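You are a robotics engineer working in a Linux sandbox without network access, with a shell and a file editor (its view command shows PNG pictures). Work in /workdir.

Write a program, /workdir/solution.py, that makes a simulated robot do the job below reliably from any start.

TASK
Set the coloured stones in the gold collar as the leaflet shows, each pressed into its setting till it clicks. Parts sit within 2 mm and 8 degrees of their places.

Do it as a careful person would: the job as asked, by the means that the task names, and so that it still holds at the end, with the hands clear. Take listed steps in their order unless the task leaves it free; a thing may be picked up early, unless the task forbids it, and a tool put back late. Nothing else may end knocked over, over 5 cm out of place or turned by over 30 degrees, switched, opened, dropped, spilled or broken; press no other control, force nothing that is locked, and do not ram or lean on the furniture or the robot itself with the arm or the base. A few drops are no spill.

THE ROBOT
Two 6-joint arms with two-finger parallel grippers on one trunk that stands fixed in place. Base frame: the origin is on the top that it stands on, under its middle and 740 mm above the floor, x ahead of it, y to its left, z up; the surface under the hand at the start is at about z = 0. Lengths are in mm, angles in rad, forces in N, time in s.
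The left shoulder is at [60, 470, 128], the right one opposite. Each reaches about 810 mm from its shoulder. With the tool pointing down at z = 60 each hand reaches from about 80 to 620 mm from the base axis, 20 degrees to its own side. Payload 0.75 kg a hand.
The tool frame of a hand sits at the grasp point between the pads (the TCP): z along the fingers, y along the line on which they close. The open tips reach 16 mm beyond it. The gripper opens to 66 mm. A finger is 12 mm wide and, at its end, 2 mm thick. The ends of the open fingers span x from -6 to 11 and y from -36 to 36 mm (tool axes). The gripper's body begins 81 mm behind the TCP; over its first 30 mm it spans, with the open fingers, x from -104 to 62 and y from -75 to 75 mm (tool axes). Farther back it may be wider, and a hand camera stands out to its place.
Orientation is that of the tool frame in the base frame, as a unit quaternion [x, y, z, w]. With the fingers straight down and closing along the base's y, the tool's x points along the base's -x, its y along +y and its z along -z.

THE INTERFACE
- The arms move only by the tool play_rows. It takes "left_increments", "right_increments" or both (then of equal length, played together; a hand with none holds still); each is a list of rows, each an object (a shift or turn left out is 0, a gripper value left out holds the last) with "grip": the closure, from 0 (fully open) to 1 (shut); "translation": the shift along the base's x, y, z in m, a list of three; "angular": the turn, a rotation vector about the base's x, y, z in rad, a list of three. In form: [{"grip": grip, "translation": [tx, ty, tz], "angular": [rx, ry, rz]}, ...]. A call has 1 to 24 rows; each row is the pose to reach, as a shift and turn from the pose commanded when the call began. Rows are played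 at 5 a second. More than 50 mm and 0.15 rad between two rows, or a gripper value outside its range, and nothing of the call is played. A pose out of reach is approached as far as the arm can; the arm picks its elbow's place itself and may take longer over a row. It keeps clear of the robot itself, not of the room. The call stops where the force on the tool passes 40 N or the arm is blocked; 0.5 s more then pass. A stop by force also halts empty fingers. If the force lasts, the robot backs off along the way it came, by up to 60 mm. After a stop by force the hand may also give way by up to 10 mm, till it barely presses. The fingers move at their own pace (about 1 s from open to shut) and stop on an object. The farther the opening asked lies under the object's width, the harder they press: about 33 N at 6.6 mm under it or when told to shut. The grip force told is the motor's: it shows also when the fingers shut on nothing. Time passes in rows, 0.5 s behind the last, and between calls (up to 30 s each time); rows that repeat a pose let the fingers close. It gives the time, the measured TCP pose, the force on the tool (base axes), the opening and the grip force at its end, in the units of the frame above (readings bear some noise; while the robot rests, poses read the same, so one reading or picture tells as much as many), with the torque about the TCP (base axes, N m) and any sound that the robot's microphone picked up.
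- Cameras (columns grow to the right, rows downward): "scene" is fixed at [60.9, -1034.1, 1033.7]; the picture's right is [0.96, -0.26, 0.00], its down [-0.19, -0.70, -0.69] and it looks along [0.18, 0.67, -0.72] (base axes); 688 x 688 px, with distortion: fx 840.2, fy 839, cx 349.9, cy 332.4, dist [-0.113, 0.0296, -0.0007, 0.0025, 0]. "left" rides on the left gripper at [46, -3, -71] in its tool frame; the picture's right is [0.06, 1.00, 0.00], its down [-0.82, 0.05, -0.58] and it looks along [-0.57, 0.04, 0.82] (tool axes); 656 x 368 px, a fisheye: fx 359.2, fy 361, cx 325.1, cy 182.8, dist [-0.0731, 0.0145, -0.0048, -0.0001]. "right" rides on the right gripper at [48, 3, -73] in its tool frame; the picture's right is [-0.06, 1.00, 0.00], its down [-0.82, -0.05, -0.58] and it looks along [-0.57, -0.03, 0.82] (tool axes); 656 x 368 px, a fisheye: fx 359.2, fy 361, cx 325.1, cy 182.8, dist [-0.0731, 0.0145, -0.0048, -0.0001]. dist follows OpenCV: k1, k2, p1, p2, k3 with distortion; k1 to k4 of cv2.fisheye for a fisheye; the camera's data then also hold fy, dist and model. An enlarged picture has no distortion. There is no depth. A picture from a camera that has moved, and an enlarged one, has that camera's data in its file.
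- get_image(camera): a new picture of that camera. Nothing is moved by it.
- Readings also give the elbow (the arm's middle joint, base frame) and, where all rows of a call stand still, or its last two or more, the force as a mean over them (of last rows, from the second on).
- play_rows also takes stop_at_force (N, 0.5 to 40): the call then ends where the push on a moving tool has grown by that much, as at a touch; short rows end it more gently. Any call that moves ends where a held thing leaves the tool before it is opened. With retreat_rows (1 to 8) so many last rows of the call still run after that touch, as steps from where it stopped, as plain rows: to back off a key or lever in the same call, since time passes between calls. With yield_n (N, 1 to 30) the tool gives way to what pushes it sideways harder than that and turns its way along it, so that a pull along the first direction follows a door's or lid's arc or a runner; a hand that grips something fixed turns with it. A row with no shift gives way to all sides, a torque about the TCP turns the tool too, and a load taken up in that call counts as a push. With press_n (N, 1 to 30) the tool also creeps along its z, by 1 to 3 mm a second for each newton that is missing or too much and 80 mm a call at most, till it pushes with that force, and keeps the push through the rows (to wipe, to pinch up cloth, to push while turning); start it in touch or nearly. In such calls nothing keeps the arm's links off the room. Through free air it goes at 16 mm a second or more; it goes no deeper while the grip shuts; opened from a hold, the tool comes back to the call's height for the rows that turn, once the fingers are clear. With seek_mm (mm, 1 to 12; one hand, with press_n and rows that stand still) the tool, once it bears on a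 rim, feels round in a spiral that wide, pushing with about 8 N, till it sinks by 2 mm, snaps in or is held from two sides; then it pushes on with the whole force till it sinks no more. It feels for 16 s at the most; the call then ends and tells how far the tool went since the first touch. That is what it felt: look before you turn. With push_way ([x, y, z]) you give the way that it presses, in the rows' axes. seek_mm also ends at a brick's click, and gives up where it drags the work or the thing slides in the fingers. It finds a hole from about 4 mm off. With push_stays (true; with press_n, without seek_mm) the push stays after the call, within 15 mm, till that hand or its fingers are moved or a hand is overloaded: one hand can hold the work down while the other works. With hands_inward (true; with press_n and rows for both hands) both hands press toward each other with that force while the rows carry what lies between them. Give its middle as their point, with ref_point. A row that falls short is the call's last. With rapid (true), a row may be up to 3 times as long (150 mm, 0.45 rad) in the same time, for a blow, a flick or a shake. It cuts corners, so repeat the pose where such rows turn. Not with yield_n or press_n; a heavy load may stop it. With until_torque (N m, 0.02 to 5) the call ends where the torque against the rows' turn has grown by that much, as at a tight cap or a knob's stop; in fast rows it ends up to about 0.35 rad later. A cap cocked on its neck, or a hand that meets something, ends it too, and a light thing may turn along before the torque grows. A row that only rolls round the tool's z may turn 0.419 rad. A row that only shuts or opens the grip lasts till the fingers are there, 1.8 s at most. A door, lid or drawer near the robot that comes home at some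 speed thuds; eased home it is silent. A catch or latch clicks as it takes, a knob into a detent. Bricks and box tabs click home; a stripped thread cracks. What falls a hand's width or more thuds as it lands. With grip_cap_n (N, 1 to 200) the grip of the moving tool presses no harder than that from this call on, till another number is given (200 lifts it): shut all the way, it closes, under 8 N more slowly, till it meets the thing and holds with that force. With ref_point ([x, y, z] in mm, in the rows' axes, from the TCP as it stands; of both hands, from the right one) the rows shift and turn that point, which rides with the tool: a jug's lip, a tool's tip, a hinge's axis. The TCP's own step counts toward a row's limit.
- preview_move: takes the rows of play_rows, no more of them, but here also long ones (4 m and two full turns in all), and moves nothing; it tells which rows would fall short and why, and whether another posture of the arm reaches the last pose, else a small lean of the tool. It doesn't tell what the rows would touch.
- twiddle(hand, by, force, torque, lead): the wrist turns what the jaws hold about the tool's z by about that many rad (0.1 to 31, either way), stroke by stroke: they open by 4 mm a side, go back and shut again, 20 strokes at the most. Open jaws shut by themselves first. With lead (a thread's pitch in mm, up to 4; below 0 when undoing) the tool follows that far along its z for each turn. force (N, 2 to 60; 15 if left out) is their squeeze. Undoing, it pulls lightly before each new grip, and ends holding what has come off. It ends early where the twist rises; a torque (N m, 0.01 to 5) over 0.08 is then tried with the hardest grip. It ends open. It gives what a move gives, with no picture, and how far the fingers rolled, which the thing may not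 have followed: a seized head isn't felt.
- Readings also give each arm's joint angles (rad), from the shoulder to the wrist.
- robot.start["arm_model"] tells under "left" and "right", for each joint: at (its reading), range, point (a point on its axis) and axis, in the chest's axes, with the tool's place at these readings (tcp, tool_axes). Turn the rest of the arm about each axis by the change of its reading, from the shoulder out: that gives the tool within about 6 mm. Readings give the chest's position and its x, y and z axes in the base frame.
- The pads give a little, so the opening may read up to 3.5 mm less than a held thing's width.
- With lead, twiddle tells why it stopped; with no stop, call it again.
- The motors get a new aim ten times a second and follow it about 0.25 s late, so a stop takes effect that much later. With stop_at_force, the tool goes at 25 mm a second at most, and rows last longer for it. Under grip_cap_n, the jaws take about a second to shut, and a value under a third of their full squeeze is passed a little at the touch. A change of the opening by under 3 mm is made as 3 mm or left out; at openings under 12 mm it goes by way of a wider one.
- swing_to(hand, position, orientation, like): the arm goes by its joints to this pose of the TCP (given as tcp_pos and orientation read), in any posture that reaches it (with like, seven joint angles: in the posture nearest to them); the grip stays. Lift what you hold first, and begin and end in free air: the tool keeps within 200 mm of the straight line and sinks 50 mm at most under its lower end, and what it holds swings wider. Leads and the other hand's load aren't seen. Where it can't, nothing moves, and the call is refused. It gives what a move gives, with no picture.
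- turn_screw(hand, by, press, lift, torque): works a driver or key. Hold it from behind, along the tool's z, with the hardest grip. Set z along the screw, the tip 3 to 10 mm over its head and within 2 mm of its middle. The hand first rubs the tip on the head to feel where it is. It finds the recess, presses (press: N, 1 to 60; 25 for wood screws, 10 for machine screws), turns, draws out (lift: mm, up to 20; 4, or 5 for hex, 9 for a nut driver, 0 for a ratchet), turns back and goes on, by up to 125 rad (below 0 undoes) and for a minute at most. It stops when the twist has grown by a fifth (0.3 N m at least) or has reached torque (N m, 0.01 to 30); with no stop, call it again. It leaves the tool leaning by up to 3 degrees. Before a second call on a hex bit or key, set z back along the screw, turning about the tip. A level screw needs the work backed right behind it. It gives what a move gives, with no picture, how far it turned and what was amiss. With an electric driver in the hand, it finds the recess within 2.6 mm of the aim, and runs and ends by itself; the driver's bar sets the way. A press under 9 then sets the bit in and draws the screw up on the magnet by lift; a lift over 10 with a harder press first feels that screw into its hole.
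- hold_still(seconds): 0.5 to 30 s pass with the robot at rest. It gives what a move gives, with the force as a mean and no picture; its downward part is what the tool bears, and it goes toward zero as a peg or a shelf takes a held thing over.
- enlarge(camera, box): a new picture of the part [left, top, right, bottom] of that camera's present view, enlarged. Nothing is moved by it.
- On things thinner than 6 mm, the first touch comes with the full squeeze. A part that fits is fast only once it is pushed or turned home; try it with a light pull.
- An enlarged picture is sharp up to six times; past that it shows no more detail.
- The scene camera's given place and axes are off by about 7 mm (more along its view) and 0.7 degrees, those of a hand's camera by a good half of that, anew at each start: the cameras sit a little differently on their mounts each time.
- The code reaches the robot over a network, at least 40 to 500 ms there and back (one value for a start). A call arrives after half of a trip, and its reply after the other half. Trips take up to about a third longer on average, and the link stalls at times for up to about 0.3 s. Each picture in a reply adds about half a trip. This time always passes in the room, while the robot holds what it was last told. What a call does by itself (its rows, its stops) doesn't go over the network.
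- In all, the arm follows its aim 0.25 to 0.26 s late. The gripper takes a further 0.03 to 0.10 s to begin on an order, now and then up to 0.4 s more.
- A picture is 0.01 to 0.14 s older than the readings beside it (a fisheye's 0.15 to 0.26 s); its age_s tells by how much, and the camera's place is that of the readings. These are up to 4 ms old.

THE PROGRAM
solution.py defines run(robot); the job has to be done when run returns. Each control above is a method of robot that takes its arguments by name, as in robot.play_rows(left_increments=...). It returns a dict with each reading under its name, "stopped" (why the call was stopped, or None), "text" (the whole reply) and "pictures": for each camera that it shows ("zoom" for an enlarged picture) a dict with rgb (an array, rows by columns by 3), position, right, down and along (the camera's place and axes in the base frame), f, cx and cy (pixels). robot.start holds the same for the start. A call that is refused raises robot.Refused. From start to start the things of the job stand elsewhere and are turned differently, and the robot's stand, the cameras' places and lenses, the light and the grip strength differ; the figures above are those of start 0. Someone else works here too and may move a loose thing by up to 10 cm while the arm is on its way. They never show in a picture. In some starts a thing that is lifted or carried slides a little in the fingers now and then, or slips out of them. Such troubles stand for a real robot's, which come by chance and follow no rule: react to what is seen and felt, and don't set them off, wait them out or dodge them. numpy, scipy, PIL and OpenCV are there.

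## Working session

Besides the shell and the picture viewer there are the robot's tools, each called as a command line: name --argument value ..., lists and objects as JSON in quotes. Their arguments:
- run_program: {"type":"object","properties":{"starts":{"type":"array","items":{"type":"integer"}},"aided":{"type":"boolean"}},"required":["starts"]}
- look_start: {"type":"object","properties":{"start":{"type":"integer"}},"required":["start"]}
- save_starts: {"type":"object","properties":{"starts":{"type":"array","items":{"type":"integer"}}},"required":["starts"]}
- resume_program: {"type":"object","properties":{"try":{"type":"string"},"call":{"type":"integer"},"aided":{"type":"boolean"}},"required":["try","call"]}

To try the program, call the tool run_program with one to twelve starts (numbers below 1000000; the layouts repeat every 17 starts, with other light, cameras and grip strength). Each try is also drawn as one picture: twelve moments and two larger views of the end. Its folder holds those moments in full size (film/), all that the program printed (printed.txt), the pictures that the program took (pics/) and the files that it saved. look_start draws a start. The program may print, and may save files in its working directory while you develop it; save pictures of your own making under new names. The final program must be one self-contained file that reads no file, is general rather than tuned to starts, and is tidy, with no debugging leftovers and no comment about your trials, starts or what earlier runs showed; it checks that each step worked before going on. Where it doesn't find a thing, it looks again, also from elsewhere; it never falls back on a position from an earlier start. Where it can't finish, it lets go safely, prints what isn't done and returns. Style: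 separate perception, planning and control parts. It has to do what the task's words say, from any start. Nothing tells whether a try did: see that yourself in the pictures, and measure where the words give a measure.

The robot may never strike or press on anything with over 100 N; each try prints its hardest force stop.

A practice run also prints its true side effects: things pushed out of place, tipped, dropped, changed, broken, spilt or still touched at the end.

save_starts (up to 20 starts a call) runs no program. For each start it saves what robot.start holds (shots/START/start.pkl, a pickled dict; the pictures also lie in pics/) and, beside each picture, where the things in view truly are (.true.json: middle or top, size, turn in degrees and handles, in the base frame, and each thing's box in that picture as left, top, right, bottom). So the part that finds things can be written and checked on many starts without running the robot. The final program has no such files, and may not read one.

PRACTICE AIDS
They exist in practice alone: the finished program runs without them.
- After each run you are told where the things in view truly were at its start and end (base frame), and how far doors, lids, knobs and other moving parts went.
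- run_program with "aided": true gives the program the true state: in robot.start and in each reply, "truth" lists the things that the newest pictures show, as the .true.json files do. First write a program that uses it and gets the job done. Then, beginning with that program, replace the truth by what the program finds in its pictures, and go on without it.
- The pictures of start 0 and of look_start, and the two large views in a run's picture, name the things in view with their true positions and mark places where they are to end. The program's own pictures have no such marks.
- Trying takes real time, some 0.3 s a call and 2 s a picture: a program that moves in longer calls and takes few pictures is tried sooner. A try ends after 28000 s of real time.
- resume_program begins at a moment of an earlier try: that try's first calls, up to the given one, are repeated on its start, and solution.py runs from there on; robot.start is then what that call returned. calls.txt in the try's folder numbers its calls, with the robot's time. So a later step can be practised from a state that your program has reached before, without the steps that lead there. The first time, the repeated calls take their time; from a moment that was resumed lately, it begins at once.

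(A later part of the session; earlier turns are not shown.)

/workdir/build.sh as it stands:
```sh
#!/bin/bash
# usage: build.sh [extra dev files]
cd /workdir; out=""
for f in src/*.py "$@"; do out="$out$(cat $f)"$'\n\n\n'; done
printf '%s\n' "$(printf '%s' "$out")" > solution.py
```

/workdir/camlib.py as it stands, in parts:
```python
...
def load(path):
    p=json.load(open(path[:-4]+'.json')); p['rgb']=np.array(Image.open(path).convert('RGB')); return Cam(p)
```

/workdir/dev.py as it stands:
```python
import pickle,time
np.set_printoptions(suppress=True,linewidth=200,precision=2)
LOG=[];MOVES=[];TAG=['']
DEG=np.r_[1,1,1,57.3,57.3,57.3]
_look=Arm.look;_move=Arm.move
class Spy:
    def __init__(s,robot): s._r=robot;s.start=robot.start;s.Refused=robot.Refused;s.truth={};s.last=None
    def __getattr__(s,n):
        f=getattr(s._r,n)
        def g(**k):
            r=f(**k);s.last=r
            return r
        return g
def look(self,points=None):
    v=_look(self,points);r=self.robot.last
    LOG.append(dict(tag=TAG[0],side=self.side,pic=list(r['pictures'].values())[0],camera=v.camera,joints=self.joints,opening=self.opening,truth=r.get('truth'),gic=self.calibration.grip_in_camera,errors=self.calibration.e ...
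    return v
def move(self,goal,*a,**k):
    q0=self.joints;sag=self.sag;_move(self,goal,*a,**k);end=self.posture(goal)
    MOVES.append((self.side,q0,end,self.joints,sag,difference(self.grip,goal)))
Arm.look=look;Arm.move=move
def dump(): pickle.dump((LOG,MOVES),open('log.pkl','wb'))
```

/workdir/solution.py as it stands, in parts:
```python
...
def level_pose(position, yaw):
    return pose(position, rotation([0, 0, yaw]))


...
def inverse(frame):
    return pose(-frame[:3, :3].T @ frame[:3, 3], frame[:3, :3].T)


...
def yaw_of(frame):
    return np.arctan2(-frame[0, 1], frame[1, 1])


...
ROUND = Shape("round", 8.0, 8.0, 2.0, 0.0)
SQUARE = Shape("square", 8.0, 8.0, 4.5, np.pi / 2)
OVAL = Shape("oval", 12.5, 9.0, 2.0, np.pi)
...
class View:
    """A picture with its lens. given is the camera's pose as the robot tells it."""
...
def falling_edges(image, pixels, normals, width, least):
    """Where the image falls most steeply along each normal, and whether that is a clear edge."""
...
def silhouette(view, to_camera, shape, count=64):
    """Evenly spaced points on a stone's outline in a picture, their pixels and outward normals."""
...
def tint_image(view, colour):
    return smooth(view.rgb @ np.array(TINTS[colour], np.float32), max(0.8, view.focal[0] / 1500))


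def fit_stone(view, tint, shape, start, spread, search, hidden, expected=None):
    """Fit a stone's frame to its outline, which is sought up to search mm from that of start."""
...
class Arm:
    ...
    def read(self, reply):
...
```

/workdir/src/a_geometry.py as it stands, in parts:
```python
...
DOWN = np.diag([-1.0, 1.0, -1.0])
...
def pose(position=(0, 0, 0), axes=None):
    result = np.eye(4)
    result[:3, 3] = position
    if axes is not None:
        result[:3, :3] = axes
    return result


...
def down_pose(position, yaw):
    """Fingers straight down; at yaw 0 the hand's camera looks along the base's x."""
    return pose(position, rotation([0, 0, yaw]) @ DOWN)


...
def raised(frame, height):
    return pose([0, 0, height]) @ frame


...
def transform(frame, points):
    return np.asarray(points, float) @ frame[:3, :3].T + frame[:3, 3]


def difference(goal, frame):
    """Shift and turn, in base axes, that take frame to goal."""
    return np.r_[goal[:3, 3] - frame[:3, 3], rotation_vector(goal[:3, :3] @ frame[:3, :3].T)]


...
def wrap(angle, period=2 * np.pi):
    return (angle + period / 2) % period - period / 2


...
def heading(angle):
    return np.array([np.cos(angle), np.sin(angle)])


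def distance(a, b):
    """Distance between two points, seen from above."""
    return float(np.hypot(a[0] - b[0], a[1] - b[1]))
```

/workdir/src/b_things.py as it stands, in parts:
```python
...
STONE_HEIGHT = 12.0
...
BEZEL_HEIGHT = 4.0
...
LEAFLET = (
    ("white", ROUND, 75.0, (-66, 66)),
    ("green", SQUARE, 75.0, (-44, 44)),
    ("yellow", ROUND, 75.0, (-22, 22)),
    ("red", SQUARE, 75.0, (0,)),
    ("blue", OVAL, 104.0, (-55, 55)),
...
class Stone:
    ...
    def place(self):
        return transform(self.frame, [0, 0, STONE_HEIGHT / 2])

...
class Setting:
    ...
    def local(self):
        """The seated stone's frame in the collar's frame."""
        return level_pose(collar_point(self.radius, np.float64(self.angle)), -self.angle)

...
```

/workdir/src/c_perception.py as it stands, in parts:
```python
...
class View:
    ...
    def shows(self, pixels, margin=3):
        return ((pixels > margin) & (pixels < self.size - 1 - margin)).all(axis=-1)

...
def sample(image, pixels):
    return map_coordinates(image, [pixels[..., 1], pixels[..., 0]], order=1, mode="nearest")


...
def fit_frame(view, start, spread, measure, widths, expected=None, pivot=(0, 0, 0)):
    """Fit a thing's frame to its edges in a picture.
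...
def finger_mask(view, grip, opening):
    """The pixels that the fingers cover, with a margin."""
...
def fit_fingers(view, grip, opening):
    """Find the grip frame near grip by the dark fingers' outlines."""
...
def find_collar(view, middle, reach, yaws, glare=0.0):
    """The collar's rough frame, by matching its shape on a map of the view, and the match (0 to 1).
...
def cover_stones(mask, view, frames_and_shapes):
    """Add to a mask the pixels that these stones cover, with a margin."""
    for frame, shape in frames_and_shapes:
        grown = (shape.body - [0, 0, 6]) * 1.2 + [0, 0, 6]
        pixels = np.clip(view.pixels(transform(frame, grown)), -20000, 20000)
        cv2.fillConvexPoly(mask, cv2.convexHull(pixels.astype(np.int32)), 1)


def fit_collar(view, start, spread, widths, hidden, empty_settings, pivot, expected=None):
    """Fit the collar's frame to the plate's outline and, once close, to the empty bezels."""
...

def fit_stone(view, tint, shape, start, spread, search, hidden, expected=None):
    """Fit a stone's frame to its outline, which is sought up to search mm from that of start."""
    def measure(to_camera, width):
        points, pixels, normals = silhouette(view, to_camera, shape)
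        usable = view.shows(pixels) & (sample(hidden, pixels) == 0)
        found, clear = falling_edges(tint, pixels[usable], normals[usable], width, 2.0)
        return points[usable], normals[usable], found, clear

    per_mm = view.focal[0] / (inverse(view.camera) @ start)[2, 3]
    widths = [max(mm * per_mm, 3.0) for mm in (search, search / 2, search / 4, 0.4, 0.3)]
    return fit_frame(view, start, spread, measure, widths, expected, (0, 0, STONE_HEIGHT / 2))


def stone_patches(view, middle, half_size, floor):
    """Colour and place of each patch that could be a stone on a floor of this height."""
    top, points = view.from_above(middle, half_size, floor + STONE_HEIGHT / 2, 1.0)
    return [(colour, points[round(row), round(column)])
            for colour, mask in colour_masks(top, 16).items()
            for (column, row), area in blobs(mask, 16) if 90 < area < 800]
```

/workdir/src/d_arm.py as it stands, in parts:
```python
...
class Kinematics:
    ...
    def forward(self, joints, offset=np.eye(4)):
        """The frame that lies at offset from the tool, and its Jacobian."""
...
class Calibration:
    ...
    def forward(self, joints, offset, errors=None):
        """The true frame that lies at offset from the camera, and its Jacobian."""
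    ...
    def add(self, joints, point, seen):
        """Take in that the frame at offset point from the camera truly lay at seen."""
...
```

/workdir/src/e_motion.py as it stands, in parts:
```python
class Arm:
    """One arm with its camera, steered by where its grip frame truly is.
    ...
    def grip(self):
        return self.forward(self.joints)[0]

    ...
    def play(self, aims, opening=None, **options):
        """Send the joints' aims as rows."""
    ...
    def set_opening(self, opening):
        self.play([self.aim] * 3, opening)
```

```bash
cd /workdir && ls runs/010_start2/pics | grep png | tr '\n' ' '; python - <<'E'
import pickle,numpy as np
from PIL import Image
L,M=pickle.load(open('/workdir/runs/010_start2/log.pkl','rb'))
print([(i,l['tag'],round(l['pic']['f'])) for i,l in enumerate(L)])
ims=[L[i]['pic']['rgb'] for i in (0,6,7,8,9,10,11,12,13,14,15,16)]
W=Image.new('RGB',(1200,900))
for k,i in enumerate(ims): W.paste(Image.fromarray(i).resize((300,300),Image.LANCZOS),(k%4*300,k//4*300))
W.save('/workdir/tmp/m.png')
np.set_printoptions(suppress=True,linewidth=200,precision=1)
for side,q0,end,q,sag,d in M[:30]: print(side[0],np.sign((end-q0).round(2)).astype(int),((q-end)*1e3).round(0),(sag*1e3).round(0),d[:3])
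E
```

```text
000_left.png 000_right.png 000_scene.png 003_zoom.png 007_right.png 010_right.png 013_right.png 015_right.png 018_right.png 019_zoom.png 021_zoom.png 024_zoom.png 027_zoom.png 030_zoom.png 034_zoom.png 036_zoom.png 040_zoom.png 042_zoom.png 046_zoom.png 048_zoom.png 052_zoom.png 054_zoom.png 058_zoom.png 060_zoom.png 066_zoom.png 070_left.png 073_left.png [(0, 'fingers', 904), (1, 'collar', 359), (2, 'collar', 359), (3, 'collar', 359), (4, 'collar', 359), (5, 'survey', 359), (6, 'survey', 872), (7, 'stone red 50', 1897), (8, 'stone red 14', 2022), (9, 'stone red 50', 1927), (10, 'stone red 14', 1565), (11, 'stone yellow 50', 1902), (12, 'stone yellow 14', 1840), (13, 'stone blue 50', 1873), (14, 'stone blue 14', 1828), (15, 'stone white 50', 1890), (16, 'stone white 14', 1672), (17, 'stone white 50', 1890), (18, 'stone white 14', 1659), (19, 'stone white 50', 1937), (20, 'stone white 14', 2039), (21, 'fingers', 899), (22, 'collar', 359), (23, 'collar', 359)]
r [ 1 -1  1  0 -1  1] [ 6. -2.  6. -3.  2.  8.] [0. 0. 0. 0. 0. 0.] [-2.2  0.6 -1.2]
r [ 1  1 -1  0 -1  1] [  6.  10.  -6. -11.  13.  12.] [ 4. -2.  4. -2.  2.  5.] [-0.2 -0.8 -2.2]
r [-1 -1  1  1 -1 -1] [ -2.  -1.   9.   5. -14.  -5.] [  8.   6.  -0. -10.  11.  14.] [-0.2  0.4 -2.4]
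r [ 1  1 -1  0  1  1] [ -3.  18. -23.  -3.  27.  -2.] [ 7.  5.  6. -7.  0. 11.] [ 1.7 -0.7 -1.8]
r [ 1 -1  1 -1 -1 -1] [  4.   2.   5. -12.  -6.   7.] [  5.  18. -10.  -7.  19.   9.] [ 0.5 -0.5 -2.4]
r [-1 -1  1  1  1 -1] [ 10. -21.   7.   1.  -5.   8.] [  8.  19.  -6. -15.  15.  14.] [-2.3 -1.1  1. ]
r [-1  1  1  0 -1  1] [-4. -6.  2. -2.  4.  2.] [ 15.   4.  -1. -14.  12.  19.] [-0.2 -1.7  0.9]
r [ 0  1  1  0 -1  0] [ 4. -9.  2. -8.  3. 14.] [ 13.   0.  -0. -14.  15.  21.] [-0.3 -0.9  1.3]
r [ 0 -1 -1  1  1 -1] [-2. -2. -1.  2. -0. -3.] [ 15.  -6.   1. -20.  17.  30.] [0.2 0.2 0.5]
r [-1  1 -1  0  1 -1] [ -7.  -3.  13.   8. -15. -14.] [ 15.  -7.   1. -19.  17.  28.] [-1.2 -1.3 -2.6]
r [ 1  1  1 -1 -1  1] [ -5.   3.   3.   9. -18.  -8.] [ 10.  -9.  10. -19.  17.  18.] [ 2.1  0.7 -1.7]
r [ 0 -1 -1 -1  1  1] [-2.  6. -3.  9. -4.  1.] [ 10.  -7.  13. -19.   4.  12.] [ 1.1  1.3 -1.3]
r [ 1 -1  1 -1 -1  1] [ 4.  1. -6. -2.  8. 12.] [ 10.  -3.  11. -19.   2.  13.] [0.2 0.9 1.4]
r [ 0  1  1  0 -1 -1] [ 2. -8.  0.  1.  9.  2.] [ 13.  -2.   6. -20.   7.  21.] [-1.2 -0.1  2.1]
r [ 0 -1 -1  0  1  0] [ 0.  5.  3.  2. -5. -4.] [ 13.  -8.   6. -20.  13.  23.] [-0.4  0.3 -2. ]
r [-1 -1  1  0  1 -1] [ -9.  -9.   1.  17.  -6. -19.] [ 13.  -4.   8. -20.   9.  20.] [1.1 1.7 1.7]
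r [ 1  1  1 -1 -1  1] [-5. -6.  5.  9. -6. -6.] [  6. -10.   9.  -8.   9.   7.] [-0.2  0.3  0.3]
r [ 0 -1 -1 -1  1  0] [-6.  3. -4.  2.  2. -2.] [  6. -15.  12.  -1.   5.   3.] [ 1.1 -0.5  0.4]
r [ 1  1 -1  0  0  1] [  4.  10.  -9. -16.  11.  19.] [  6. -13.   9.  -1.   7.   3.] [ 1.7 -0.7 -0.5]
r [ 0  1  1  1 -1 -1] [ 4.  5. -2. -5.  1. 10.] [  9.  -5.   3. -12.  14.  16.] [-0.   0.2 -0.8]
r [ 0 -1 -1  0  1 -1] [ 5.  4. -0.  1. -2.  3.] [  9.  -2.   1. -16.  15.  23.] [-1.   1.2 -1. ]
r [-1 -1  1  0  1 -1] [ -7. -19.  10.  12. -10. -19.] [  9.   0.   1. -15.  13.  25.] [-0.3  0.9  0.8]
r [ 0  1  1 -1 -1  1] [-2. -6.  5.  5. -1. -7.] [  4. -13.   8.  -7.   6.  12.] [-1.2  0.1 -0.1]
r [ 0 -1 -1  0  1  0] [ 1.  1. -5. -1.  2.  1.] [  4. -17.  12.  -4.   5.   8.] [1.3 0.3 1.1]
r [ 1  1 -1  0 -1  1] [10. 11.  0. -9.  2. 16.] [  4. -16.   8.  -5.   7.   8.] [-1.5  0.6 -3.1]
r [-1  1  1  1 -1 -1] [ 3. -1.  3. -5. -3.  5.] [ 11.  -8.   9. -11.   8.  18.] [-0.4 -0.2 -0.5]
r [ 0 -1 -1  0  1  0] [ 1.  3. -3. -1.  2. -1.] [ 11.  -9.  10. -11.   6.  22.] [ 0.4  0.3 -0.1]
r [-1 -1 -1  0  1 -1] [-12.   3.  -1.   7.  -6. -23.] [ 11.  -6.   8. -11.   8.  22.] [ 1.9 -1.4 -0.6]
l [ 1 -1  1  0  1  1] [ 2.  5. -6. -1.  9.  2.] [0. 0. 0. 0. 0. 0.] [-0.2 -0.3  0.5]
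l [ 1  1 -1  0  1 -1] [ -1.  -2.  13.   1. -10.  -2.] [ 1.  4. -4.  0.  6.  1.] [-0.  1. -3.]
```

View /workdir/tmp/m.png

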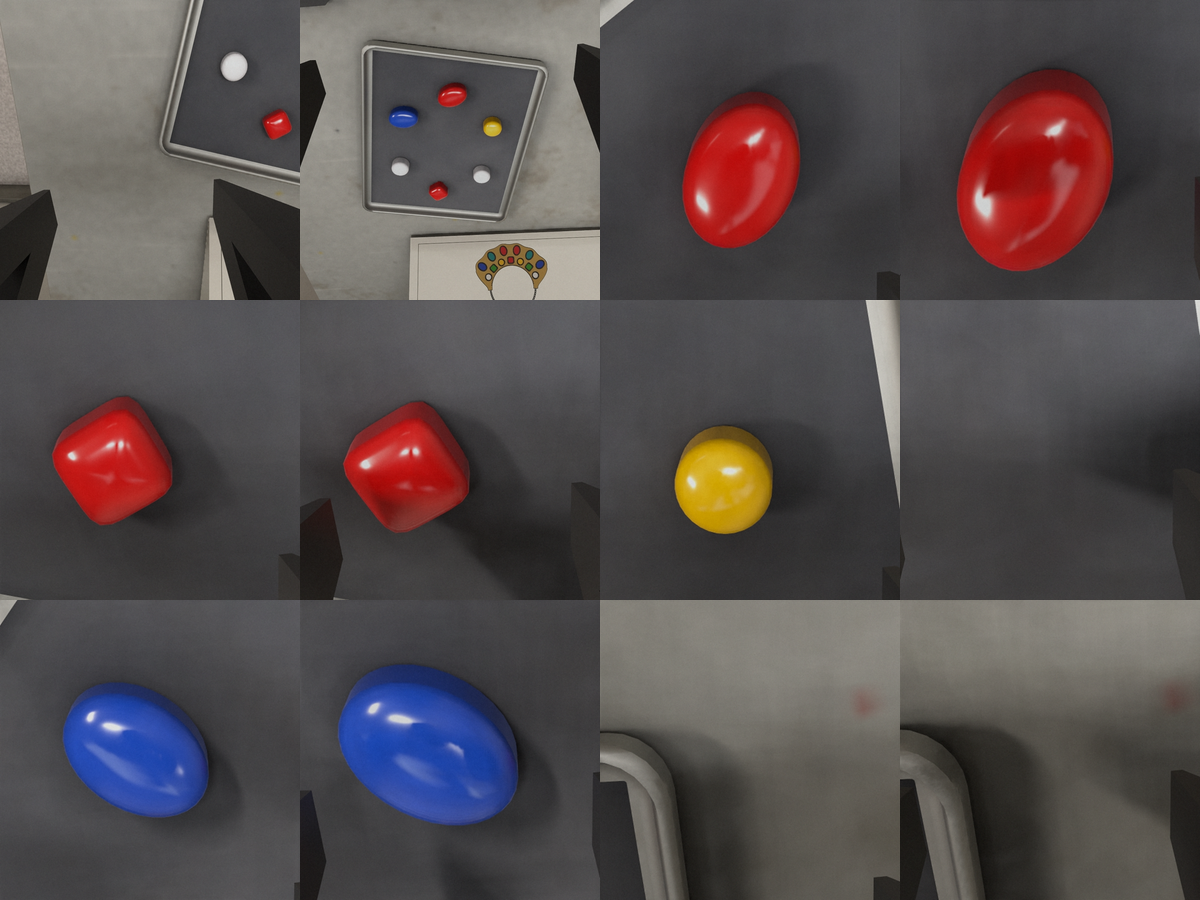

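```bash
cd /workdir && ./build.sh && cat > tmp/t5.py <<'E'
exec(open('/workdir/solution.py').read())
import pickle,time
from PIL import Image
np.set_printoptions(suppress=True,linewidth=200,precision=2)
L,M=pickle.load(open('runs/010_start2/log.pkl','rb'))
def V(l): v=View(l['pic']);v.camera=l['camera'];return v
ims=[]
for idx,c,shape,p,yaw in (((6,7,8),'red',OVAL,(251,-346),109),((6,9,10),'red',SQUARE,(363,-369),-60),((6,11),'yellow',ROUND,(286,-313),0),((6,13,14),'blue',OVAL,(271,-390),87),((6,),'white',ROUND,(330,-402),0),((6,),'white',ROUND,(346,-325),0)):
    for i in idx:
        v=V(L[i]);t=tint_image(v,c);hid=np.zeros(t.shape,np.uint8);t0=time.time()
        f=fit_stone(v,t,shape,level_pose([*p,4],np.radians(yaw)),[5,5,5,.003,.003,.3],4,hid)
        tc=inverse(v.camera)@f.frame;pts,px,n=silhouette(v,tc,shape);fo,cl=falling_edges(t,px,n,6,2.0);res=((fo-px)*n).sum(1)*tc[2,3]/v.focal[0]
        print(c,shape.name,i,f.frame[:3,3],round(np.degrees(yaw_of(f.frame)),1),round(f.share,2),'rms',res.std().round(3),np.sqrt(np.diag(f.covariance))[:3],round(time.time()-t0,2))
        if i in (8,10,11,14):
            im=(v.rgb.clip(0,255)).astype(np.uint8).copy()
            for a,b,r in zip(px,n,res): cv2.line(im,tuple(a.round().astype(int)),tuple((a+b*r*v.focal[0]/tc[2,3]*10).round().astype(int)),(0,255,0),2)
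            ims.append(cv2.resize(im,(400,400),interpolation=cv2.INTER_AREA))
Image.fromarray(np.hstack(ims)).save('tmp/m.png')
E
python tmp/t5.py
```

```text
red oval 6 [ 253.52 -345.36    1.42] 110.1 1.0 rms 0.284 [0.95 0.13 1.49] 0.02
red oval 7 [ 249.28 -349.01    4.51] 109.5 0.95 rms 0.078 [0.05 0.06 0.21] 0.02
red oval 8 [ 249.49 -349.28    4.28] 109.4 0.98 rms 0.032 [0.05 0.07 0.17] 0.02
red square 6 [ 366.88 -368.28    1.77] -66.0 0.89 rms 0.226 [3.05 0.44 2.95] 0.01
red square 9 [ 360.89 -370.17    3.47] -56.7 0.05 rms 0.065 [1.55 0.52 4.72] 0.02
red square 10 [ 360.57 -371.12    3.49] -65.4 0.09 rms 0.091 [0.65 0.61 1.37] 0.02
yellow round 6 [ 287.67 -312.29    3.68] 7.8 1.0 rms 0.274 [2.83 0.23 3.72] 0.01
yellow round 11 [ 286.2  -314.24    3.71] 0.4 0.08 rms 0.095 [0.8  0.66 2.41] 0.02
blue oval 6 [ 274.   -389.91    0.58] 88.5 1.0 rms 0.075 [1.1  0.36 1.57] 0.01
blue oval 13 [ 271.01 -393.06    4.37] 88.9 1.0 rms 0.048 [0.08 0.04 0.25] 0.02
blue oval 14 [ 270.99 -393.38    3.89] 88.3 0.88 rms 0.071 [0.09 0.06 0.21] 0.02
white round 6 [ 330.79 -401.25    2.04] -3.6 1.0 rms 0.121 [2.62 0.75 2.88] 0.01
white round 6 [ 346.57 -323.87    2.36] 0.1 0.97 rms 0.313 [2.9  0.12 3.01] 0.01
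```

View /workdir/tmp/m.png

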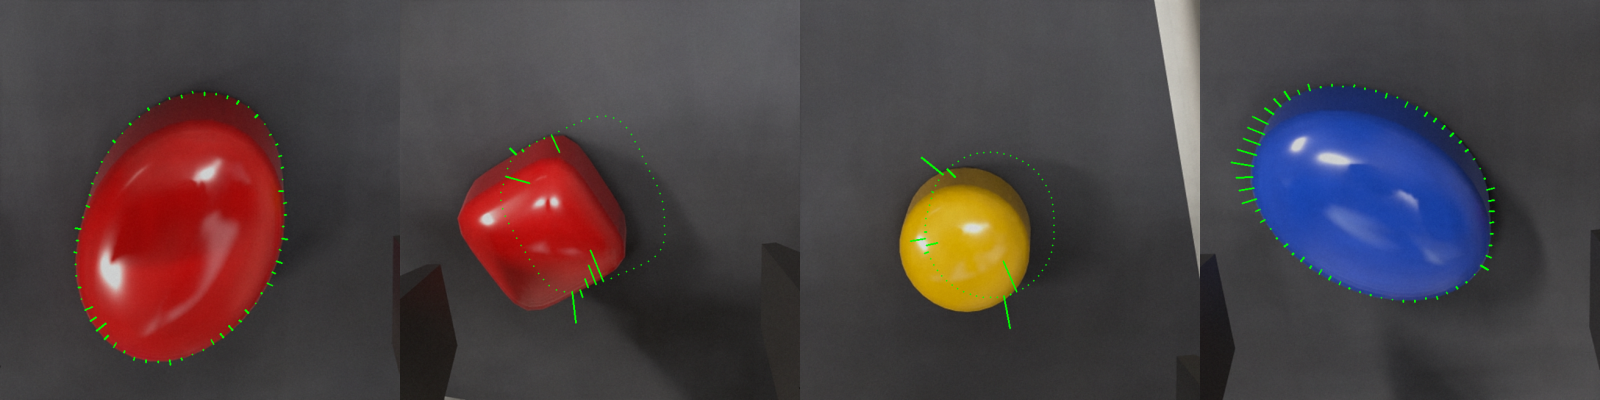

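```bash
cd /workdir && python - <<'E'
p='/workdir/src/c_perception.py'; s=open(p).read()
a=s.index('def fit_stone(');b=s.index('def stone_patches')
s=s[:a]+'''def fit_stone(view, tint, shape, start, spread, search, hidden, expected=None):
    """Fit a stone's frame to its outline, which is sought up to search mm from that of start."""
    per_mm = view.focal[0] / (inverse(view.camera) @ start)[2, 3]
    widths = [max(mm * per_mm, 2.0) for mm in (search, search / 2, search / 4, 0.35, 0.25)]
    _, pixels, normals = silhouette(view, inverse(view.camera) @ start, shape)
    level = np.median(sample(tint, (pixels + pixels.mean(axis=0)) / 2))
    ground = np.median(sample(tint, pixels + (search + 1) * per_mm * normals))
    contrast = max(level - ground, 15)
    flattened = np.minimum(tint, ground + 0.25 * contrast)

    def measure(to_camera, width):
        points, pixels, normals = silhouette(view, to_camera, shape)
        usable = view.shows(pixels) & (sample(hidden, pixels) == 0)
        image = flattened if width > widths[-2] else tint
        found, clear = falling_edges(image, pixels[usable], normals[usable], width, 0.015 * contrast)
        return points[usable], normals[usable], found, clear

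    return fit_frame(view, start, spread, measure, widths, expected, (0, 0, STONE_HEIGHT / 2))


'''+s[b:]+'''

def recognise(view, colour, place, hidden):
    """The upright stone of this colour whose middle shows at place, or None if there is none."""
    tint = tint_image(view, colour)
    foot = place - [0, 0, STONE_HEIGHT / 2]
    fits = [(fit_stone(view, tint, shape, level_pose(foot, yaw), [6, 6, 4, 0.004, 0.004, 0.4], 2.5, hidden), shape)
            for name, shape, _, _ in LEAFLET if name == colour
            for yaw in np.arange(0, shape.symmetry + 0.01, 0.53)]
    fit, shape = max(fits, key=lambda pair: pair[0].matched)
    return Stone(colour, shape, fit.frame, 1 - fit.share) if fit.share > 0.6 and fit.matched > 30 else None
'''
open(p,'w').write(s)
E
cat > ex8.py <<'E'
def ball(p,r): return np.array(p)+r*np.vstack([np.eye(3),-np.eye(3)])
def view_pose(target,height,yaw):
    back=(height+89)*np.tan(np.radians(35))-40
    return down_pose([*(np.array(target[:2])-back*heading(yaw)),target[2]+height],yaw)
def extras(a): return {k:v for k,v in a.reply.items() if not k.startswith(('left','right','chest')) and k not in('text','truth','pictures','time','arm_model') and v is not None}
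def sight(a,colour,place,r):
    v=a.look(ball(place,r));hid=finger_mask(v,a.grip,a.opening)
    pp=[p for c,p in stone_patches(v,place,r+15,place[2]-6) if c==colour]
    for p in sorted(pp,key=lambda p:distance(p,place))[:2]:
        s=recognise(v,colour,p,hid)
        if s: return s
def run(robot):
  robot=Spy(robot)
  try:
    sv=View(robot.start['pictures']['scene'])
    collar,sc=find_collar(sv,(300,0),330,np.radians(np.arange(-180,180,6)))
    collar,sc=find_collar(sv,collar[:2,3],10,yaw_of(collar)+np.radians(np.arange(-5,6,1)))
    settings=[Setting(c,s,r,np.radians(a)) for c,s,r,A in LEAFLET for a in A]
    piv=(-85,0,0);P=pose(piv);bib=transform(collar,piv)
    a=Arm(robot,'right');C=a.calibration
    for i,(h,yaw) in enumerate(((130,0.0),(90,1.0),(90,-1.0),(60,0.0))):
        a.move(view_pose(bib,h,yaw),opening=66);TAG[0]='collar';v=a.look();hid=finger_mask(v,a.grip,a.opening)
        f,sc=find_collar(v,collar[:2,3],40,yaw_of(collar)+np.radians(np.arange(-10,11,2)),0.8)
        fit=fit_collar(v,f,[10,10,10,.06,.06,.06],(20,14,8,4,3,2),hid,settings,piv)
        print(' collar',round(sc,2),'miss',difference(fit.frame@P,collar@P)*DEG,fit.matched,round(fit.share,2))
        C.add(a.joints,inverse(v.camera)@fit.frame@P,collar@P)
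    a.move(down_pose(transform(collar,[-105,0,40]),0),opening=30);a.set_opening(30)
    TAG[0]='fingers';v=a.look(transform(a.grip,ball([0,0,-5],26)));ff=fit_fingers(v,a.grip,a.opening)
    C.grip_in_camera=inverse(v.camera)@ff.frame;print('fingers',(C.mount@C.grip_in_camera)[:3,3],round(ff.share,2))
    spot=transform(collar,[-40,-260,-20])
    a.move(view_pose(spot,200,0),opening=66);TAG[0]='survey';v=a.look()
    pp=[(c,p) for c,p in stone_patches(v,spot,220,4) if distance(p,spot)<130 and distance(p,collar[:3,3])>135]
    v=a.look(np.vstack([ball(p,25) for c,p in pp]));hid=finger_mask(v,a.grip,a.opening)
    stones=[s for s in (recognise(v,c,p,hid) for c,p in stone_patches(v,spot,220,4)) if s]
    print([(s.colour,s.shape.name,s.place.round(),round(s.misfit,2)) for s in stones])
    for st in settings:
        s=next((s for s in stones if s.kind==st.kind),None)
        if s is None: continue
        stones.remove(s);print('==',st)
        yaw=0 if s.shape is ROUND else wrap(yaw_of(s.frame),s.shape.symmetry);w=2*s.shape.half_width
        a.move(down_pose([*s.place[:2],55],yaw),opening=w+11);TAG[0]='hover '+s.colour;s=sight(a,s.colour,s.place,22)
        if s is None: print('lost');continue
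        a.move(down_pose(s.frame[:3,3]+[0,0,19],yaw));TAG[0]='near '+s.colour;s2=sight(a,s.colour,s.place,20)
        if s2 is None: print('lost');a.move(raised(a.grip,40));continue
        print(' hover',s.frame[:3,3],'near',s2.frame[:3,3],round(s.misfit,2),round(s2.misfit,2));s=s2
        goal=down_pose(s.frame[:3,3]+[0,0,3.5],yaw);a.move(goal);before=inverse(a.grip)@s.frame
        a.set_opening(0);after=inverse(a.grip)@s.frame
        print(' grasp',before[:3,3],after[:3,3],a.opening,a.reply['right_grasp_force'],extras(a))
        a.move(raised(goal,45))
        seat=collar@st.local;held=pose([after[0,3],0,after[2,3]],DOWN)
        gy=down_pose([0,0,0],yaw_of(seat))
        a.move(down_pose(transform(seat,[st.radius-38,0,32]),yaw_of(seat)))
        TAG[0]='held '+s.colour;v=a.look(transform(a.grip,ball([0,0,-2],17)));hid=finger_mask(v,a.grip,a.opening+.5)
        f=fit_stone(v,tint_image(v,s.colour),s.shape,a.grip@held,[2,2,2,.004,.004,.1],2.0,hid);h2=inverse(a.grip)@f.frame
        print(' held',held[:3,3],'fit',h2[:3,3],np.degrees(yaw_of(DOWN@h2[:3,:3])).round(1),f.matched,round(f.share,2),np.sqrt(np.diag(f.covariance))[:3])
        held=h2
        filled=[(collar@x.local,x.shape) for x in settings if x.filled];empty=[x for x in settings if not x.filled];loc=[]
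        for h in (34,12):
            a.move(raised(seat,h)@inverse(held));TAG[0]=f'over {h}';v=a.look();hid=finger_mask(v,a.grip,a.opening)
            cover_stones(hid,v,filled+[(a.grip@held,s.shape)])
            fit=fit_collar(v,collar,[2,2,2,.01,.01,.01],(8,5,4,3,2),hid,empty,st.local[:3,3]);loc.append(fit.frame@st.local)
            print(' over',h,difference(loc[-1],seat)*DEG,fit.matched,round(fit.share,2),np.sqrt(np.diag(fit.covariance))[:3])
        seat=loc[-1]
        a.move(raised(seat,BEZEL_HEIGHT+3.5)@inverse(held))
        for k in range(8):
            now,Jc=C.forward(a.joints,C.grip_in_camera@held)
            drop=(seat[2,3]+BEZEL_HEIGHT-now[2,3])/Jc[2,1];miss=(seat[:3,3]-now[:3,3]-Jc[:3,1]*drop)[:2]
            print('  miss',miss,round(now[2,3]-seat[2,3],1),end='')
            if np.hypot(*miss)<.35: break
            d=np.zeros(6);d[3:5]=np.linalg.solve(Jc[:2,3:5],miss);on=np.zeros(6);on[3:5]=np.abs(d[3:5])>.001
            end=a.joints+d;aim=np.where(on,end-a.sag,a.aim)
            a.play([aim+on*.02*x for x in(1,-.8,.6,-.45,.3,-.2,0)]);a.sag=a.sag+.6*on*(a.joints-end)
        print()
        base=a.aim.copy();base[1]=a.joints[1]-a.sag[1]+a.PLAY[1]+drop;e1=np.eye(6)[1]/Jc[2,1]
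        a.play([base+e1*3,base-e1*1,base-e1*5,base-e1*5]);print(' in',difference(a.grip@held,seat)*DEG,a.push,extras(a))
        if (a.grip@held)[2,3]-seat[2,3]<2.8:
            base=a.aim.copy()
            for F in (8,14,20):
                a.play([base-Jc[2]*F/a.STIFFNESS]*2);print(' push',F,difference(a.grip@held,seat)*DEG,a.reply['right_contact_force'],extras(a))
            TAG[0]='seated';a.look(ball(seat[:3,3],25))
            a.play([base,base-a.PLAY*[0,1,0,0,0,0]])
        a.set_opening(w+7);a.move(raised(a.grip,30));st.filled=True
        TAG[0]='after';a.look(ball(seat[:3,3],22))
    a.move(view_pose(bib,100,0),opening=66);a.look()
  finally: dump()
E
./build.sh dev.py ex8.py
```

```text
(no output)
```

run_program --starts '[3]' --aided true

```text
start 3: the program ran to its end; ended at 249 s after 181 calls; force stops 0; side effects: none; picture: runs/011_start3/film.png
truly, at the start (base frame, mm): white round stone middle [301.0, -368.0, 10.0], turned -76.0 degrees; green square stone middle [214.0, 180.0, 10.0], turned 92.0 degrees; yellow round stone middle [272.0, 182.0, 10.0], turned 30.0 degrees; red square stone middle [333.0, -405.0, 10.0], turned -42.0 degrees; yellow round stone middle [244.0, -374.0, 10.0], turned -6.0 degrees; green square stone middle [217.0, 102.0, 10.0], turned 88.0 degrees; white round stone middle [309.0, -446.0, 10.0], turned 77.0 degrees; blue oval stone middle [275.0, 104.0, 10.0], turned 64.0 degrees; teal oval stone middle [302.0, 145.0, 10.0], turned -17.0 degrees; red oval stone middle [245.0, 142.0, 10.0], turned 1.0 degrees; red oval stone middle [219.0, -415.0, 10.0], turned 37.0 degrees; teal oval stone middle [188.0, 140.0, 10.0], turned -77.0 degrees; blue oval stone middle [251.0, -451.0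, 10.0], turned 15.0 degrees; stone tray middle [276.0, -410.0, 6.0], turned -85.0 degrees; leaflet middle [554.0, 610.0, 133.0], turned -90.0 degrees; white ladybird earring middle [409.0, 397.0, 5.0], turned -48.0 degrees
truly, at the end (base frame, mm): white round stone middle [284.0, -189.0, 27.0], turned -9.0 degrees; green square stone middle [214.0, 180.0, 10.0], turned 92.0 degrees; yellow round stone middle [272.0, 182.0, 10.0], turned 30.0 degrees; red square stone middle [240.0, -123.0, 28.0], turned -2.0 degrees; yellow round stone middle [246.0, -148.0, 28.0], turned 16.0 degrees; green square stone middle [217.0, 102.0, 10.0], turned 88.0 degrees; white round stone middle [284.0, -52.0, 28.0], turned 12.0 degrees; blue oval stone middle [275.0, 104.0, 10.0], turned 64.0 degrees; teal oval stone middle [302.0, 145.0, 10.0], turned -17.0 degrees; red oval stone middle [245.0, 142.0, 10.0], turned 1.0 degrees; red oval stone middle [213.0, -140.0, 28.0], turned 105.0 degrees; teal oval stone middle [188.0, 140.0, 10.0], turned -77.0 degrees; blue oval stone middle [255.0, -205.0, 28.0], turned 143.0 degrees; leaflet middle [554.0, 610.0, 133.0], turned -90.0 degrees; white ladybird earring middle [409.0, 397.0, 5.0], turned -48.0 degrees; red ladybird earring middle [344.0, 396.0, 5.0], turned -132.0 degrees
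0.32  0.61  1.69 -0.49 -0.08  0.03] [-2.4, -4.2, 11.0] {}
 push 14 [ 0.32  0.61  1.59 -0.49 -0.08  0.03] [1.6, 3.9, 18.6] {}
 push 20 [ 0.45  0.8   1.36 -0.35 -0.16  0.04] [1.6, 5.9, 21.6] {}
== red square stone at +0 degrees
 hover [ 343.62 -399.32   -2.81] near [ 345.42 -398.13   -3.68] 0.09 0.08
 grasp [-0.73  0.22  4.53] [-0.27 -0.02  4.41] 14.5 32.8 {}
 held [-0.27  0.    4.41] fit [-1.33 -0.14  5.2 ] 0.3 31 0.91 [0.1  0.08 0.19]
 over 34 [ 0.22  5.57 -2.41 -0.06 -0.39 -0.09] 351 0.79 [0.03 0.04 0.06]
 over 12 [ 0.14  3.86 -0.28  0.13  0.27  0.66] 88 0.21 [0.12 0.26 0.45]
  miss [0.62 1.12] 7.4  miss [-0.87 -0.19] 7.7  miss [-1.03 -0.25] 7.8  miss [ 0.06 -0.05] 7.7
 in [-0.42 -0.93 -0.36 -0.69  0.36 -0.17] 3.0 {}
 push 8 [-0.52 -0.92 -0.56 -0.69  0.36 -0.17] [1.7, 3.5, 11.7] {}
 push 14 [-0.45 -0.81 -0.67 -0.68  0.24 -0.17] [2.6, 6.0, 18.4] {}
 push 20 [-0.47 -0.85 -0.77 -0.8   0.11 -0.18] [-0.8, 5.0, 19.2] {}
== blue oval stone at -55 degrees
 hover [ 262.7  -450.31    1.15] near [ 265.54 -449.45   -0.64] 0.08 0.0
 grasp [0.35 0.43 4.2 ] [0.78 0.44 4.3 ] 16.3 33.3 {}
 held [0.78 0.   4.3 ] fit [0.14 0.04 4.96] 5.9 37 0.9 [0.07 0.06 0.19]
 over 34 [ 1.34  3.46 -2.46 -0.01  0.08 -0.06] 219 0.8 [0.07 0.09 0.24]
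 over 12 [ 1.41  4.36 -2.97 -0.08  0.12 -0.12] 185 0.8 [0.07 0.11 0.24]
  miss [0.72 1.85] 7.8  miss [-1.01 -0.51] 7.8  miss [ 0.17 -0.71] 7.6  miss [-0.59  0.27] 7.7  miss [-0.04 -0.06] 7.7
 in [-0.17  0.14  1.5  -0.31  0.58 -0.29] 6.7 {}
 push 8 [-0.17  0.25  1.39 -0.31  0.58 -0.29] [0.2, 1.3, 14.8] {}
 push 14 [-0.13  0.32  1.3  -0.41  0.52 -0.45] [0.2, 0.9, 17.7] {}
 push 20 [-0.12  0.3   1.1  -0.41  0.52 -0.19] [0.8, 5.4, 22.2] {}
== red oval stone at -11 degrees
 hover [ 229.   -412.67    2.09] near [ 231.62 -411.21    0.48] 0.0 0.02
 grasp [0.53 0.63 4.27] [0.66 0.58 4.38] 16.1 33.1 {}
 held [0.66 0.   4.38] fit [ 0.03 -0.03  5.68] 0.1 42 1.0 [0.07 0.04 0.15]
 over 34 [-0.17  5.65 -2.26  0.01 -0.16 -0.12] 292 0.91 [0.04 0.06 0.15]
 over 12 [-0.06  6.54 -2.77  0.02  0.04 -0.1 ] 245 0.87 [0.04 0.07 0.13]
  miss [1.6  1.29] 9.7  miss [-0.78  0.12] 10.1  miss [-0.75 -0.05] 10.4  miss [0.19 0.44] 10.2  miss [ 0.05 -0.9 ] 10.5  miss [-1.07  0.23] 10.5  miss [0.67 0.39] 10.5  miss [ 0.02 -0.44] 10.8
 in [-0.36  0.42  2.1  -0.33  0.23  0.38] 9.1 {}
 push 8 [-0.33  0.38  2.01 -0.44  0.21  0.26] [-0.3, -0.5, 13.6] {}
 push 14 [-0.24  0.45  1.91 -0.54  0.07  0.14] [0.0, 1.7, 17.6] {}
 push 20 [-0.23  0.46  1.69 -0.52 -0.17  0.47] [1.7, 6.9, 21.2] {}
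```

```bash
cd /workdir && head -42 runs/011_start3/printed.txt | cut -c1-220; python - <<'E'
import pickle,numpy as np
from PIL import Image
L,M=pickle.load(open('/workdir/runs/011_start3/log.pkl','rb'))
print([(i,l['tag']) for i,l in enumerate(L)])
for l in L:
    if l['tag'] in('seated','after'):
        print(l['tag'],[(t['name'][:9],t['centre'],t['foot_top_z'],t['tilt']) for t in l['truth'] if t['name'].endswith('stone') and t['centre'][2]>20][-6:][:2])
E
```

```text
 collar 0.41 miss [-8.44  4.25  3.94  2.18  1.91 -2.92] 575 0.73
 collar 0.71 miss [-2.68 -3.91 -0.97 -0.4   0.26  0.14] 570 0.73
 collar 0.69 miss [-0.23 -2.04 -0.88 -0.01  0.18 -0.09] 589 0.77
 collar 0.37 miss [ 16.83 -12.32   2.55   0.39   2.03   7.88] 75 0.1
fingers [ 4.58  2.39 13.09] 0.58
[('red', 'oval', array([ 221., -420.,    8.]), 0.08), ('red', 'square', array([ 339., -408.,    5.]), 0.0), ('yellow', 'round', array([ 244., -378.,    9.]), 0.02), ('blue', 'oval', array([ 254., -457.,    8.]), 0.05), (
== white round stone at -66 degrees
 hover [ 308.29 -361.96    1.33] near [ 309.25 -360.82    0.02] 0.31 0.34
 grasp [-0.84  0.21  3.09] [-0.78 -0.25  3.29] 14.5 32.9 {}
 held [-0.78  0.    3.29] fit [-2.22 -0.06  5.75] -0.1 39 1.0 [0.05 0.09 0.19]
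 over 34 [ 0.9   2.5  -3.2   0.45  0.19 -0.12] 247 0.8 [0.05 0.07 0.26]
 over 12 [ 1.29  3.38 -3.42  0.48  0.06 -0.06] 210 0.77 [0.06 0.07 0.28]
  miss [2.1  0.17] 8.4  miss [ 0.56 -2.36] 8.3  miss [ 1.53 -0.5 ] 8.3  miss [ 0.3  -0.36] 8.1  miss [-0.17 -0.13] 8.0
 in [-0.1  -0.18  1.39 -0.21  0.51  0.17] 6.4 {}
 push 8 [-0.01  0.03  1.19 -0.21  0.51  0.17] [0.7, 1.9, 15.3] {}
 push 14 [ 0.09  0.14  0.98 -0.24  0.34  0.1 ] [3.1, 3.5, 19.1] {}
 push 20 [-0.01  0.15  0.67 -0.24  0.34  0.1 ] [-0.2, 2.9, 21.1] {}
== white round stone at +66 degrees
 hover [ 317.74 -442.28    0.74] near [ 319.96 -441.77   -1.85] 0.3 0.16
 grasp [-0.67  0.87  4.25] [-0.42  1.51  4.35] 14.5 32.5 {}
 held [-0.42  0.    4.35] fit [-1.88 -0.08  5.33] -0.1 38 1.0 [0.05 0.1  0.18]
 over 34 [ 1.72  3.97 -1.86 -0.64 -0.07 -0.19] 252 0.79 [0.06 0.08 0.28]
 over 12 [ 2.23  4.79 -1.42 -0.1  -0.21 -0.37] 211 0.78 [0.07 0.07 0.29]
  miss [-0.05  1.26] 6.6  miss [-0.49 -1.19] 6.8  miss [0.   1.67] 6.9  miss [-0.6  -0.64] 6.8  miss [-0.43 -0.07] 6.8  miss [ 0.53 -0.42] 6.9  miss [-0.02  0.09] 6.8
 in [ 0.59 -0.09  1.32 -0.41  0.11  0.05] 3.6 {}
 push 8 [ 0.62  0.14  1.1  -0.35  0.21  0.05] [2.6, 3.8, 11.0] {}
 push 14 [ 0.51  0.34  0.9  -0.35  0.21  0.05] [3.5, 6.6, 15.3] {}
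 push 20 [ 0.82  0.25  0.69 -0.35  0.21  0.06] [3.3, 6.6, 17.3] {}
== yellow round stone at -22 degrees
 hover [ 250.25 -368.31    1.42] near [ 251.73 -366.83   -0.72] 0.25 0.05
 grasp [-0.17 -0.25  4.4 ] [-0.11 -0.52  4.49] 14.3 32.9 {}
 held [-0.11  0.    4.49] fit [-1.51 -0.17  5.51] -0.0 37 1.0 [0.09 0.05 0.19]
 over 34 [-0.18  5.24 -2.64  0.14 -0.44 -0.07] 354 0.81 [0.03 0.04 0.07]
 over 12 [ 0.33  5.82 -2.98  0.11 -0.31 -0.08] 315 0.79 [0.03 0.04 0.06]
  miss [0.62 1.68] 7.4  miss [-0.04 -0.88] 7.4  miss [ 0.29 -0.04] 7.7
 in [ 0.21  0.49  1.88 -0.29  0.1   0.05] 7.2 {}
 push 8 [ 0.32  0.61  1.69 -0.49 -0.08  0.03] [-2.4, -4.2, 11.0] {}
 push 14 [ 0.32  0.61  1.59 -0.49 -0.08  0.03] [1.6, 3.9, 18.6] {}
 push 20 [ 0.45  0.8   1.36 -0.35 -0.16  0.04] [1.6, 5.9, 21.6] {}
== red square stone at +0 degrees
 hover [ 343.62 -399.32   -2.81] near [ 345.42 -398.13   -3.68] 0.09 0.08
 grasp [-0.73  0.22  4.53] [-0.27 -0.02  4.41] 14.5 32.8 {}
[(0, 'collar'), (1, 'collar'), (2, 'collar'), (3, 'collar'), (4, 'fingers'), (5, 'survey'), (6, 'survey'), (7, 'hover white'), (8, 'near white'), (9, 'held white'), (10, 'over 34'), (11, 'over 12'), (12, 'seated'), (13, 'after'), (14, 'hover white'), (15, 'near white'), (16, 'held white'), (17, 'over 34'), (18, 'over 12'), (19, 'seated'), (20, 'after'), (21, 'hover yellow'), (22, 'near yellow'), (23, 'held yellow'), (24, 'over 34'), (25, 'over 12'), (26, 'seated'), (27, 'after'), (28, 'hover red'), (29, 'near red'), (30, 'held red'), (31, 'over 34'), (32, 'over 12'), (33, 'seated'), (34, 'after'), (35, 'hover blue'), (36, 'near blue'), (37, 'held blue'), (38, 'over 34'), (39, 'over 12'), (40, 'seated'), (41, 'after'), (42, 'hover red'), (43, 'near red'), (44, 'held red'), (45, 'over 34'), (46, 'over 12'), (47, 'seated'), (48, 'after'),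 (49, 'after')]
seated [('white rou', [284.0, -189.0, 27.0], [21.0, 33.0], 1)]
after [('white rou', [284.0, -189.0, 27.0], [21.0, 33.0], 0)]
seated [('white rou', [284.0, -189.0, 27.0], [21.0, 33.0], 0), ('white rou', [284.0, -52.0, 28.0], [22.0, 34.0], 0)]
after [('white rou', [284.0, -189.0, 27.0], [21.0, 33.0], 0), ('white rou', [284.0, -52.0, 28.0], [22.0, 34.0], 0)]
seated [('white rou', [284.0, -189.0, 27.0], [21.0, 33.0], 0), ('yellow ro', [245.0, -148.0, 28.0], [22.0, 34.0], 1)]
after [('white rou', [284.0, -189.0, 27.0], [21.0, 33.0], 0), ('yellow ro', [246.0, -148.0, 28.0], [22.0, 34.0], 0)]
seated [('white rou', [284.0, -189.0, 27.0], [21.0, 33.0], 0), ('red squar', [238.0, -124.0, 30.0], [24.0, 36.0], 1)]
after [('white rou', [284.0, -189.0, 27.0], [21.0, 33.0], 0), ('red squar', [240.0, -123.0, 28.0], [21.0, 36.0], 17)]
seated [('white rou', [284.0, -189.0, 27.0], [21.0, 33.0], 0), ('red squar', [240.0, -123.0, 28.0], [21.0, 36.0], 17)]
after [('white rou', [284.0, -189.0, 27.0], [21.0, 33.0], 0), ('red squar', [240.0, -123.0, 28.0], [21.0, 36.0], 17)]
seated [('white rou', [284.0, -189.0, 27.0], [21.0, 33.0], 0), ('red squar', [240.0, -123.0, 28.0], [21.0, 36.0], 17)]
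after [('white rou', [284.0, -189.0, 27.0], [21.0, 33.0], 0), ('red squar', [240.0, -123.0, 28.0], [21.0, 36.0], 17)]
after [('white rou', [284.0, -189.0, 27.0], [21.0, 33.0], 0), ('red squar', [240.0, -123.0, 28.0], [21.0, 36.0], 17)]
```

```bash
cd /workdir && cat > sheet.py <<'E'
import sys,pickle,numpy as np
from PIL import Image,ImageDraw
L=pickle.load(open(f'/workdir/runs/{sys.argv[1]}/log.pkl','rb'))[0];H=int(sys.argv[2]);idx=[int(x) for x in sys.argv[3:]]
x=y=0;W=Image.new('RGB',(1300,H*8))
for i in idx:
    im=Image.fromarray(L[i]['pic']['rgb']);im=im.resize((im.width*H//im.height,H),Image.LANCZOS);ImageDraw.Draw(im).text((3,3),f"{i} {L[i]['tag']}",fill=(255,0,255))
    if x+im.width>1300: x=0;y+=H
    W.paste(im,(x,y));x+=im.width
W.crop((0,0,1300,y+H)).save('/workdir/tmp/m.png')
E
python sheet.py 011_start3 260 3 0 8 9 10 12 13 4 23 24 49 27 34
```

```text
(no output)
```

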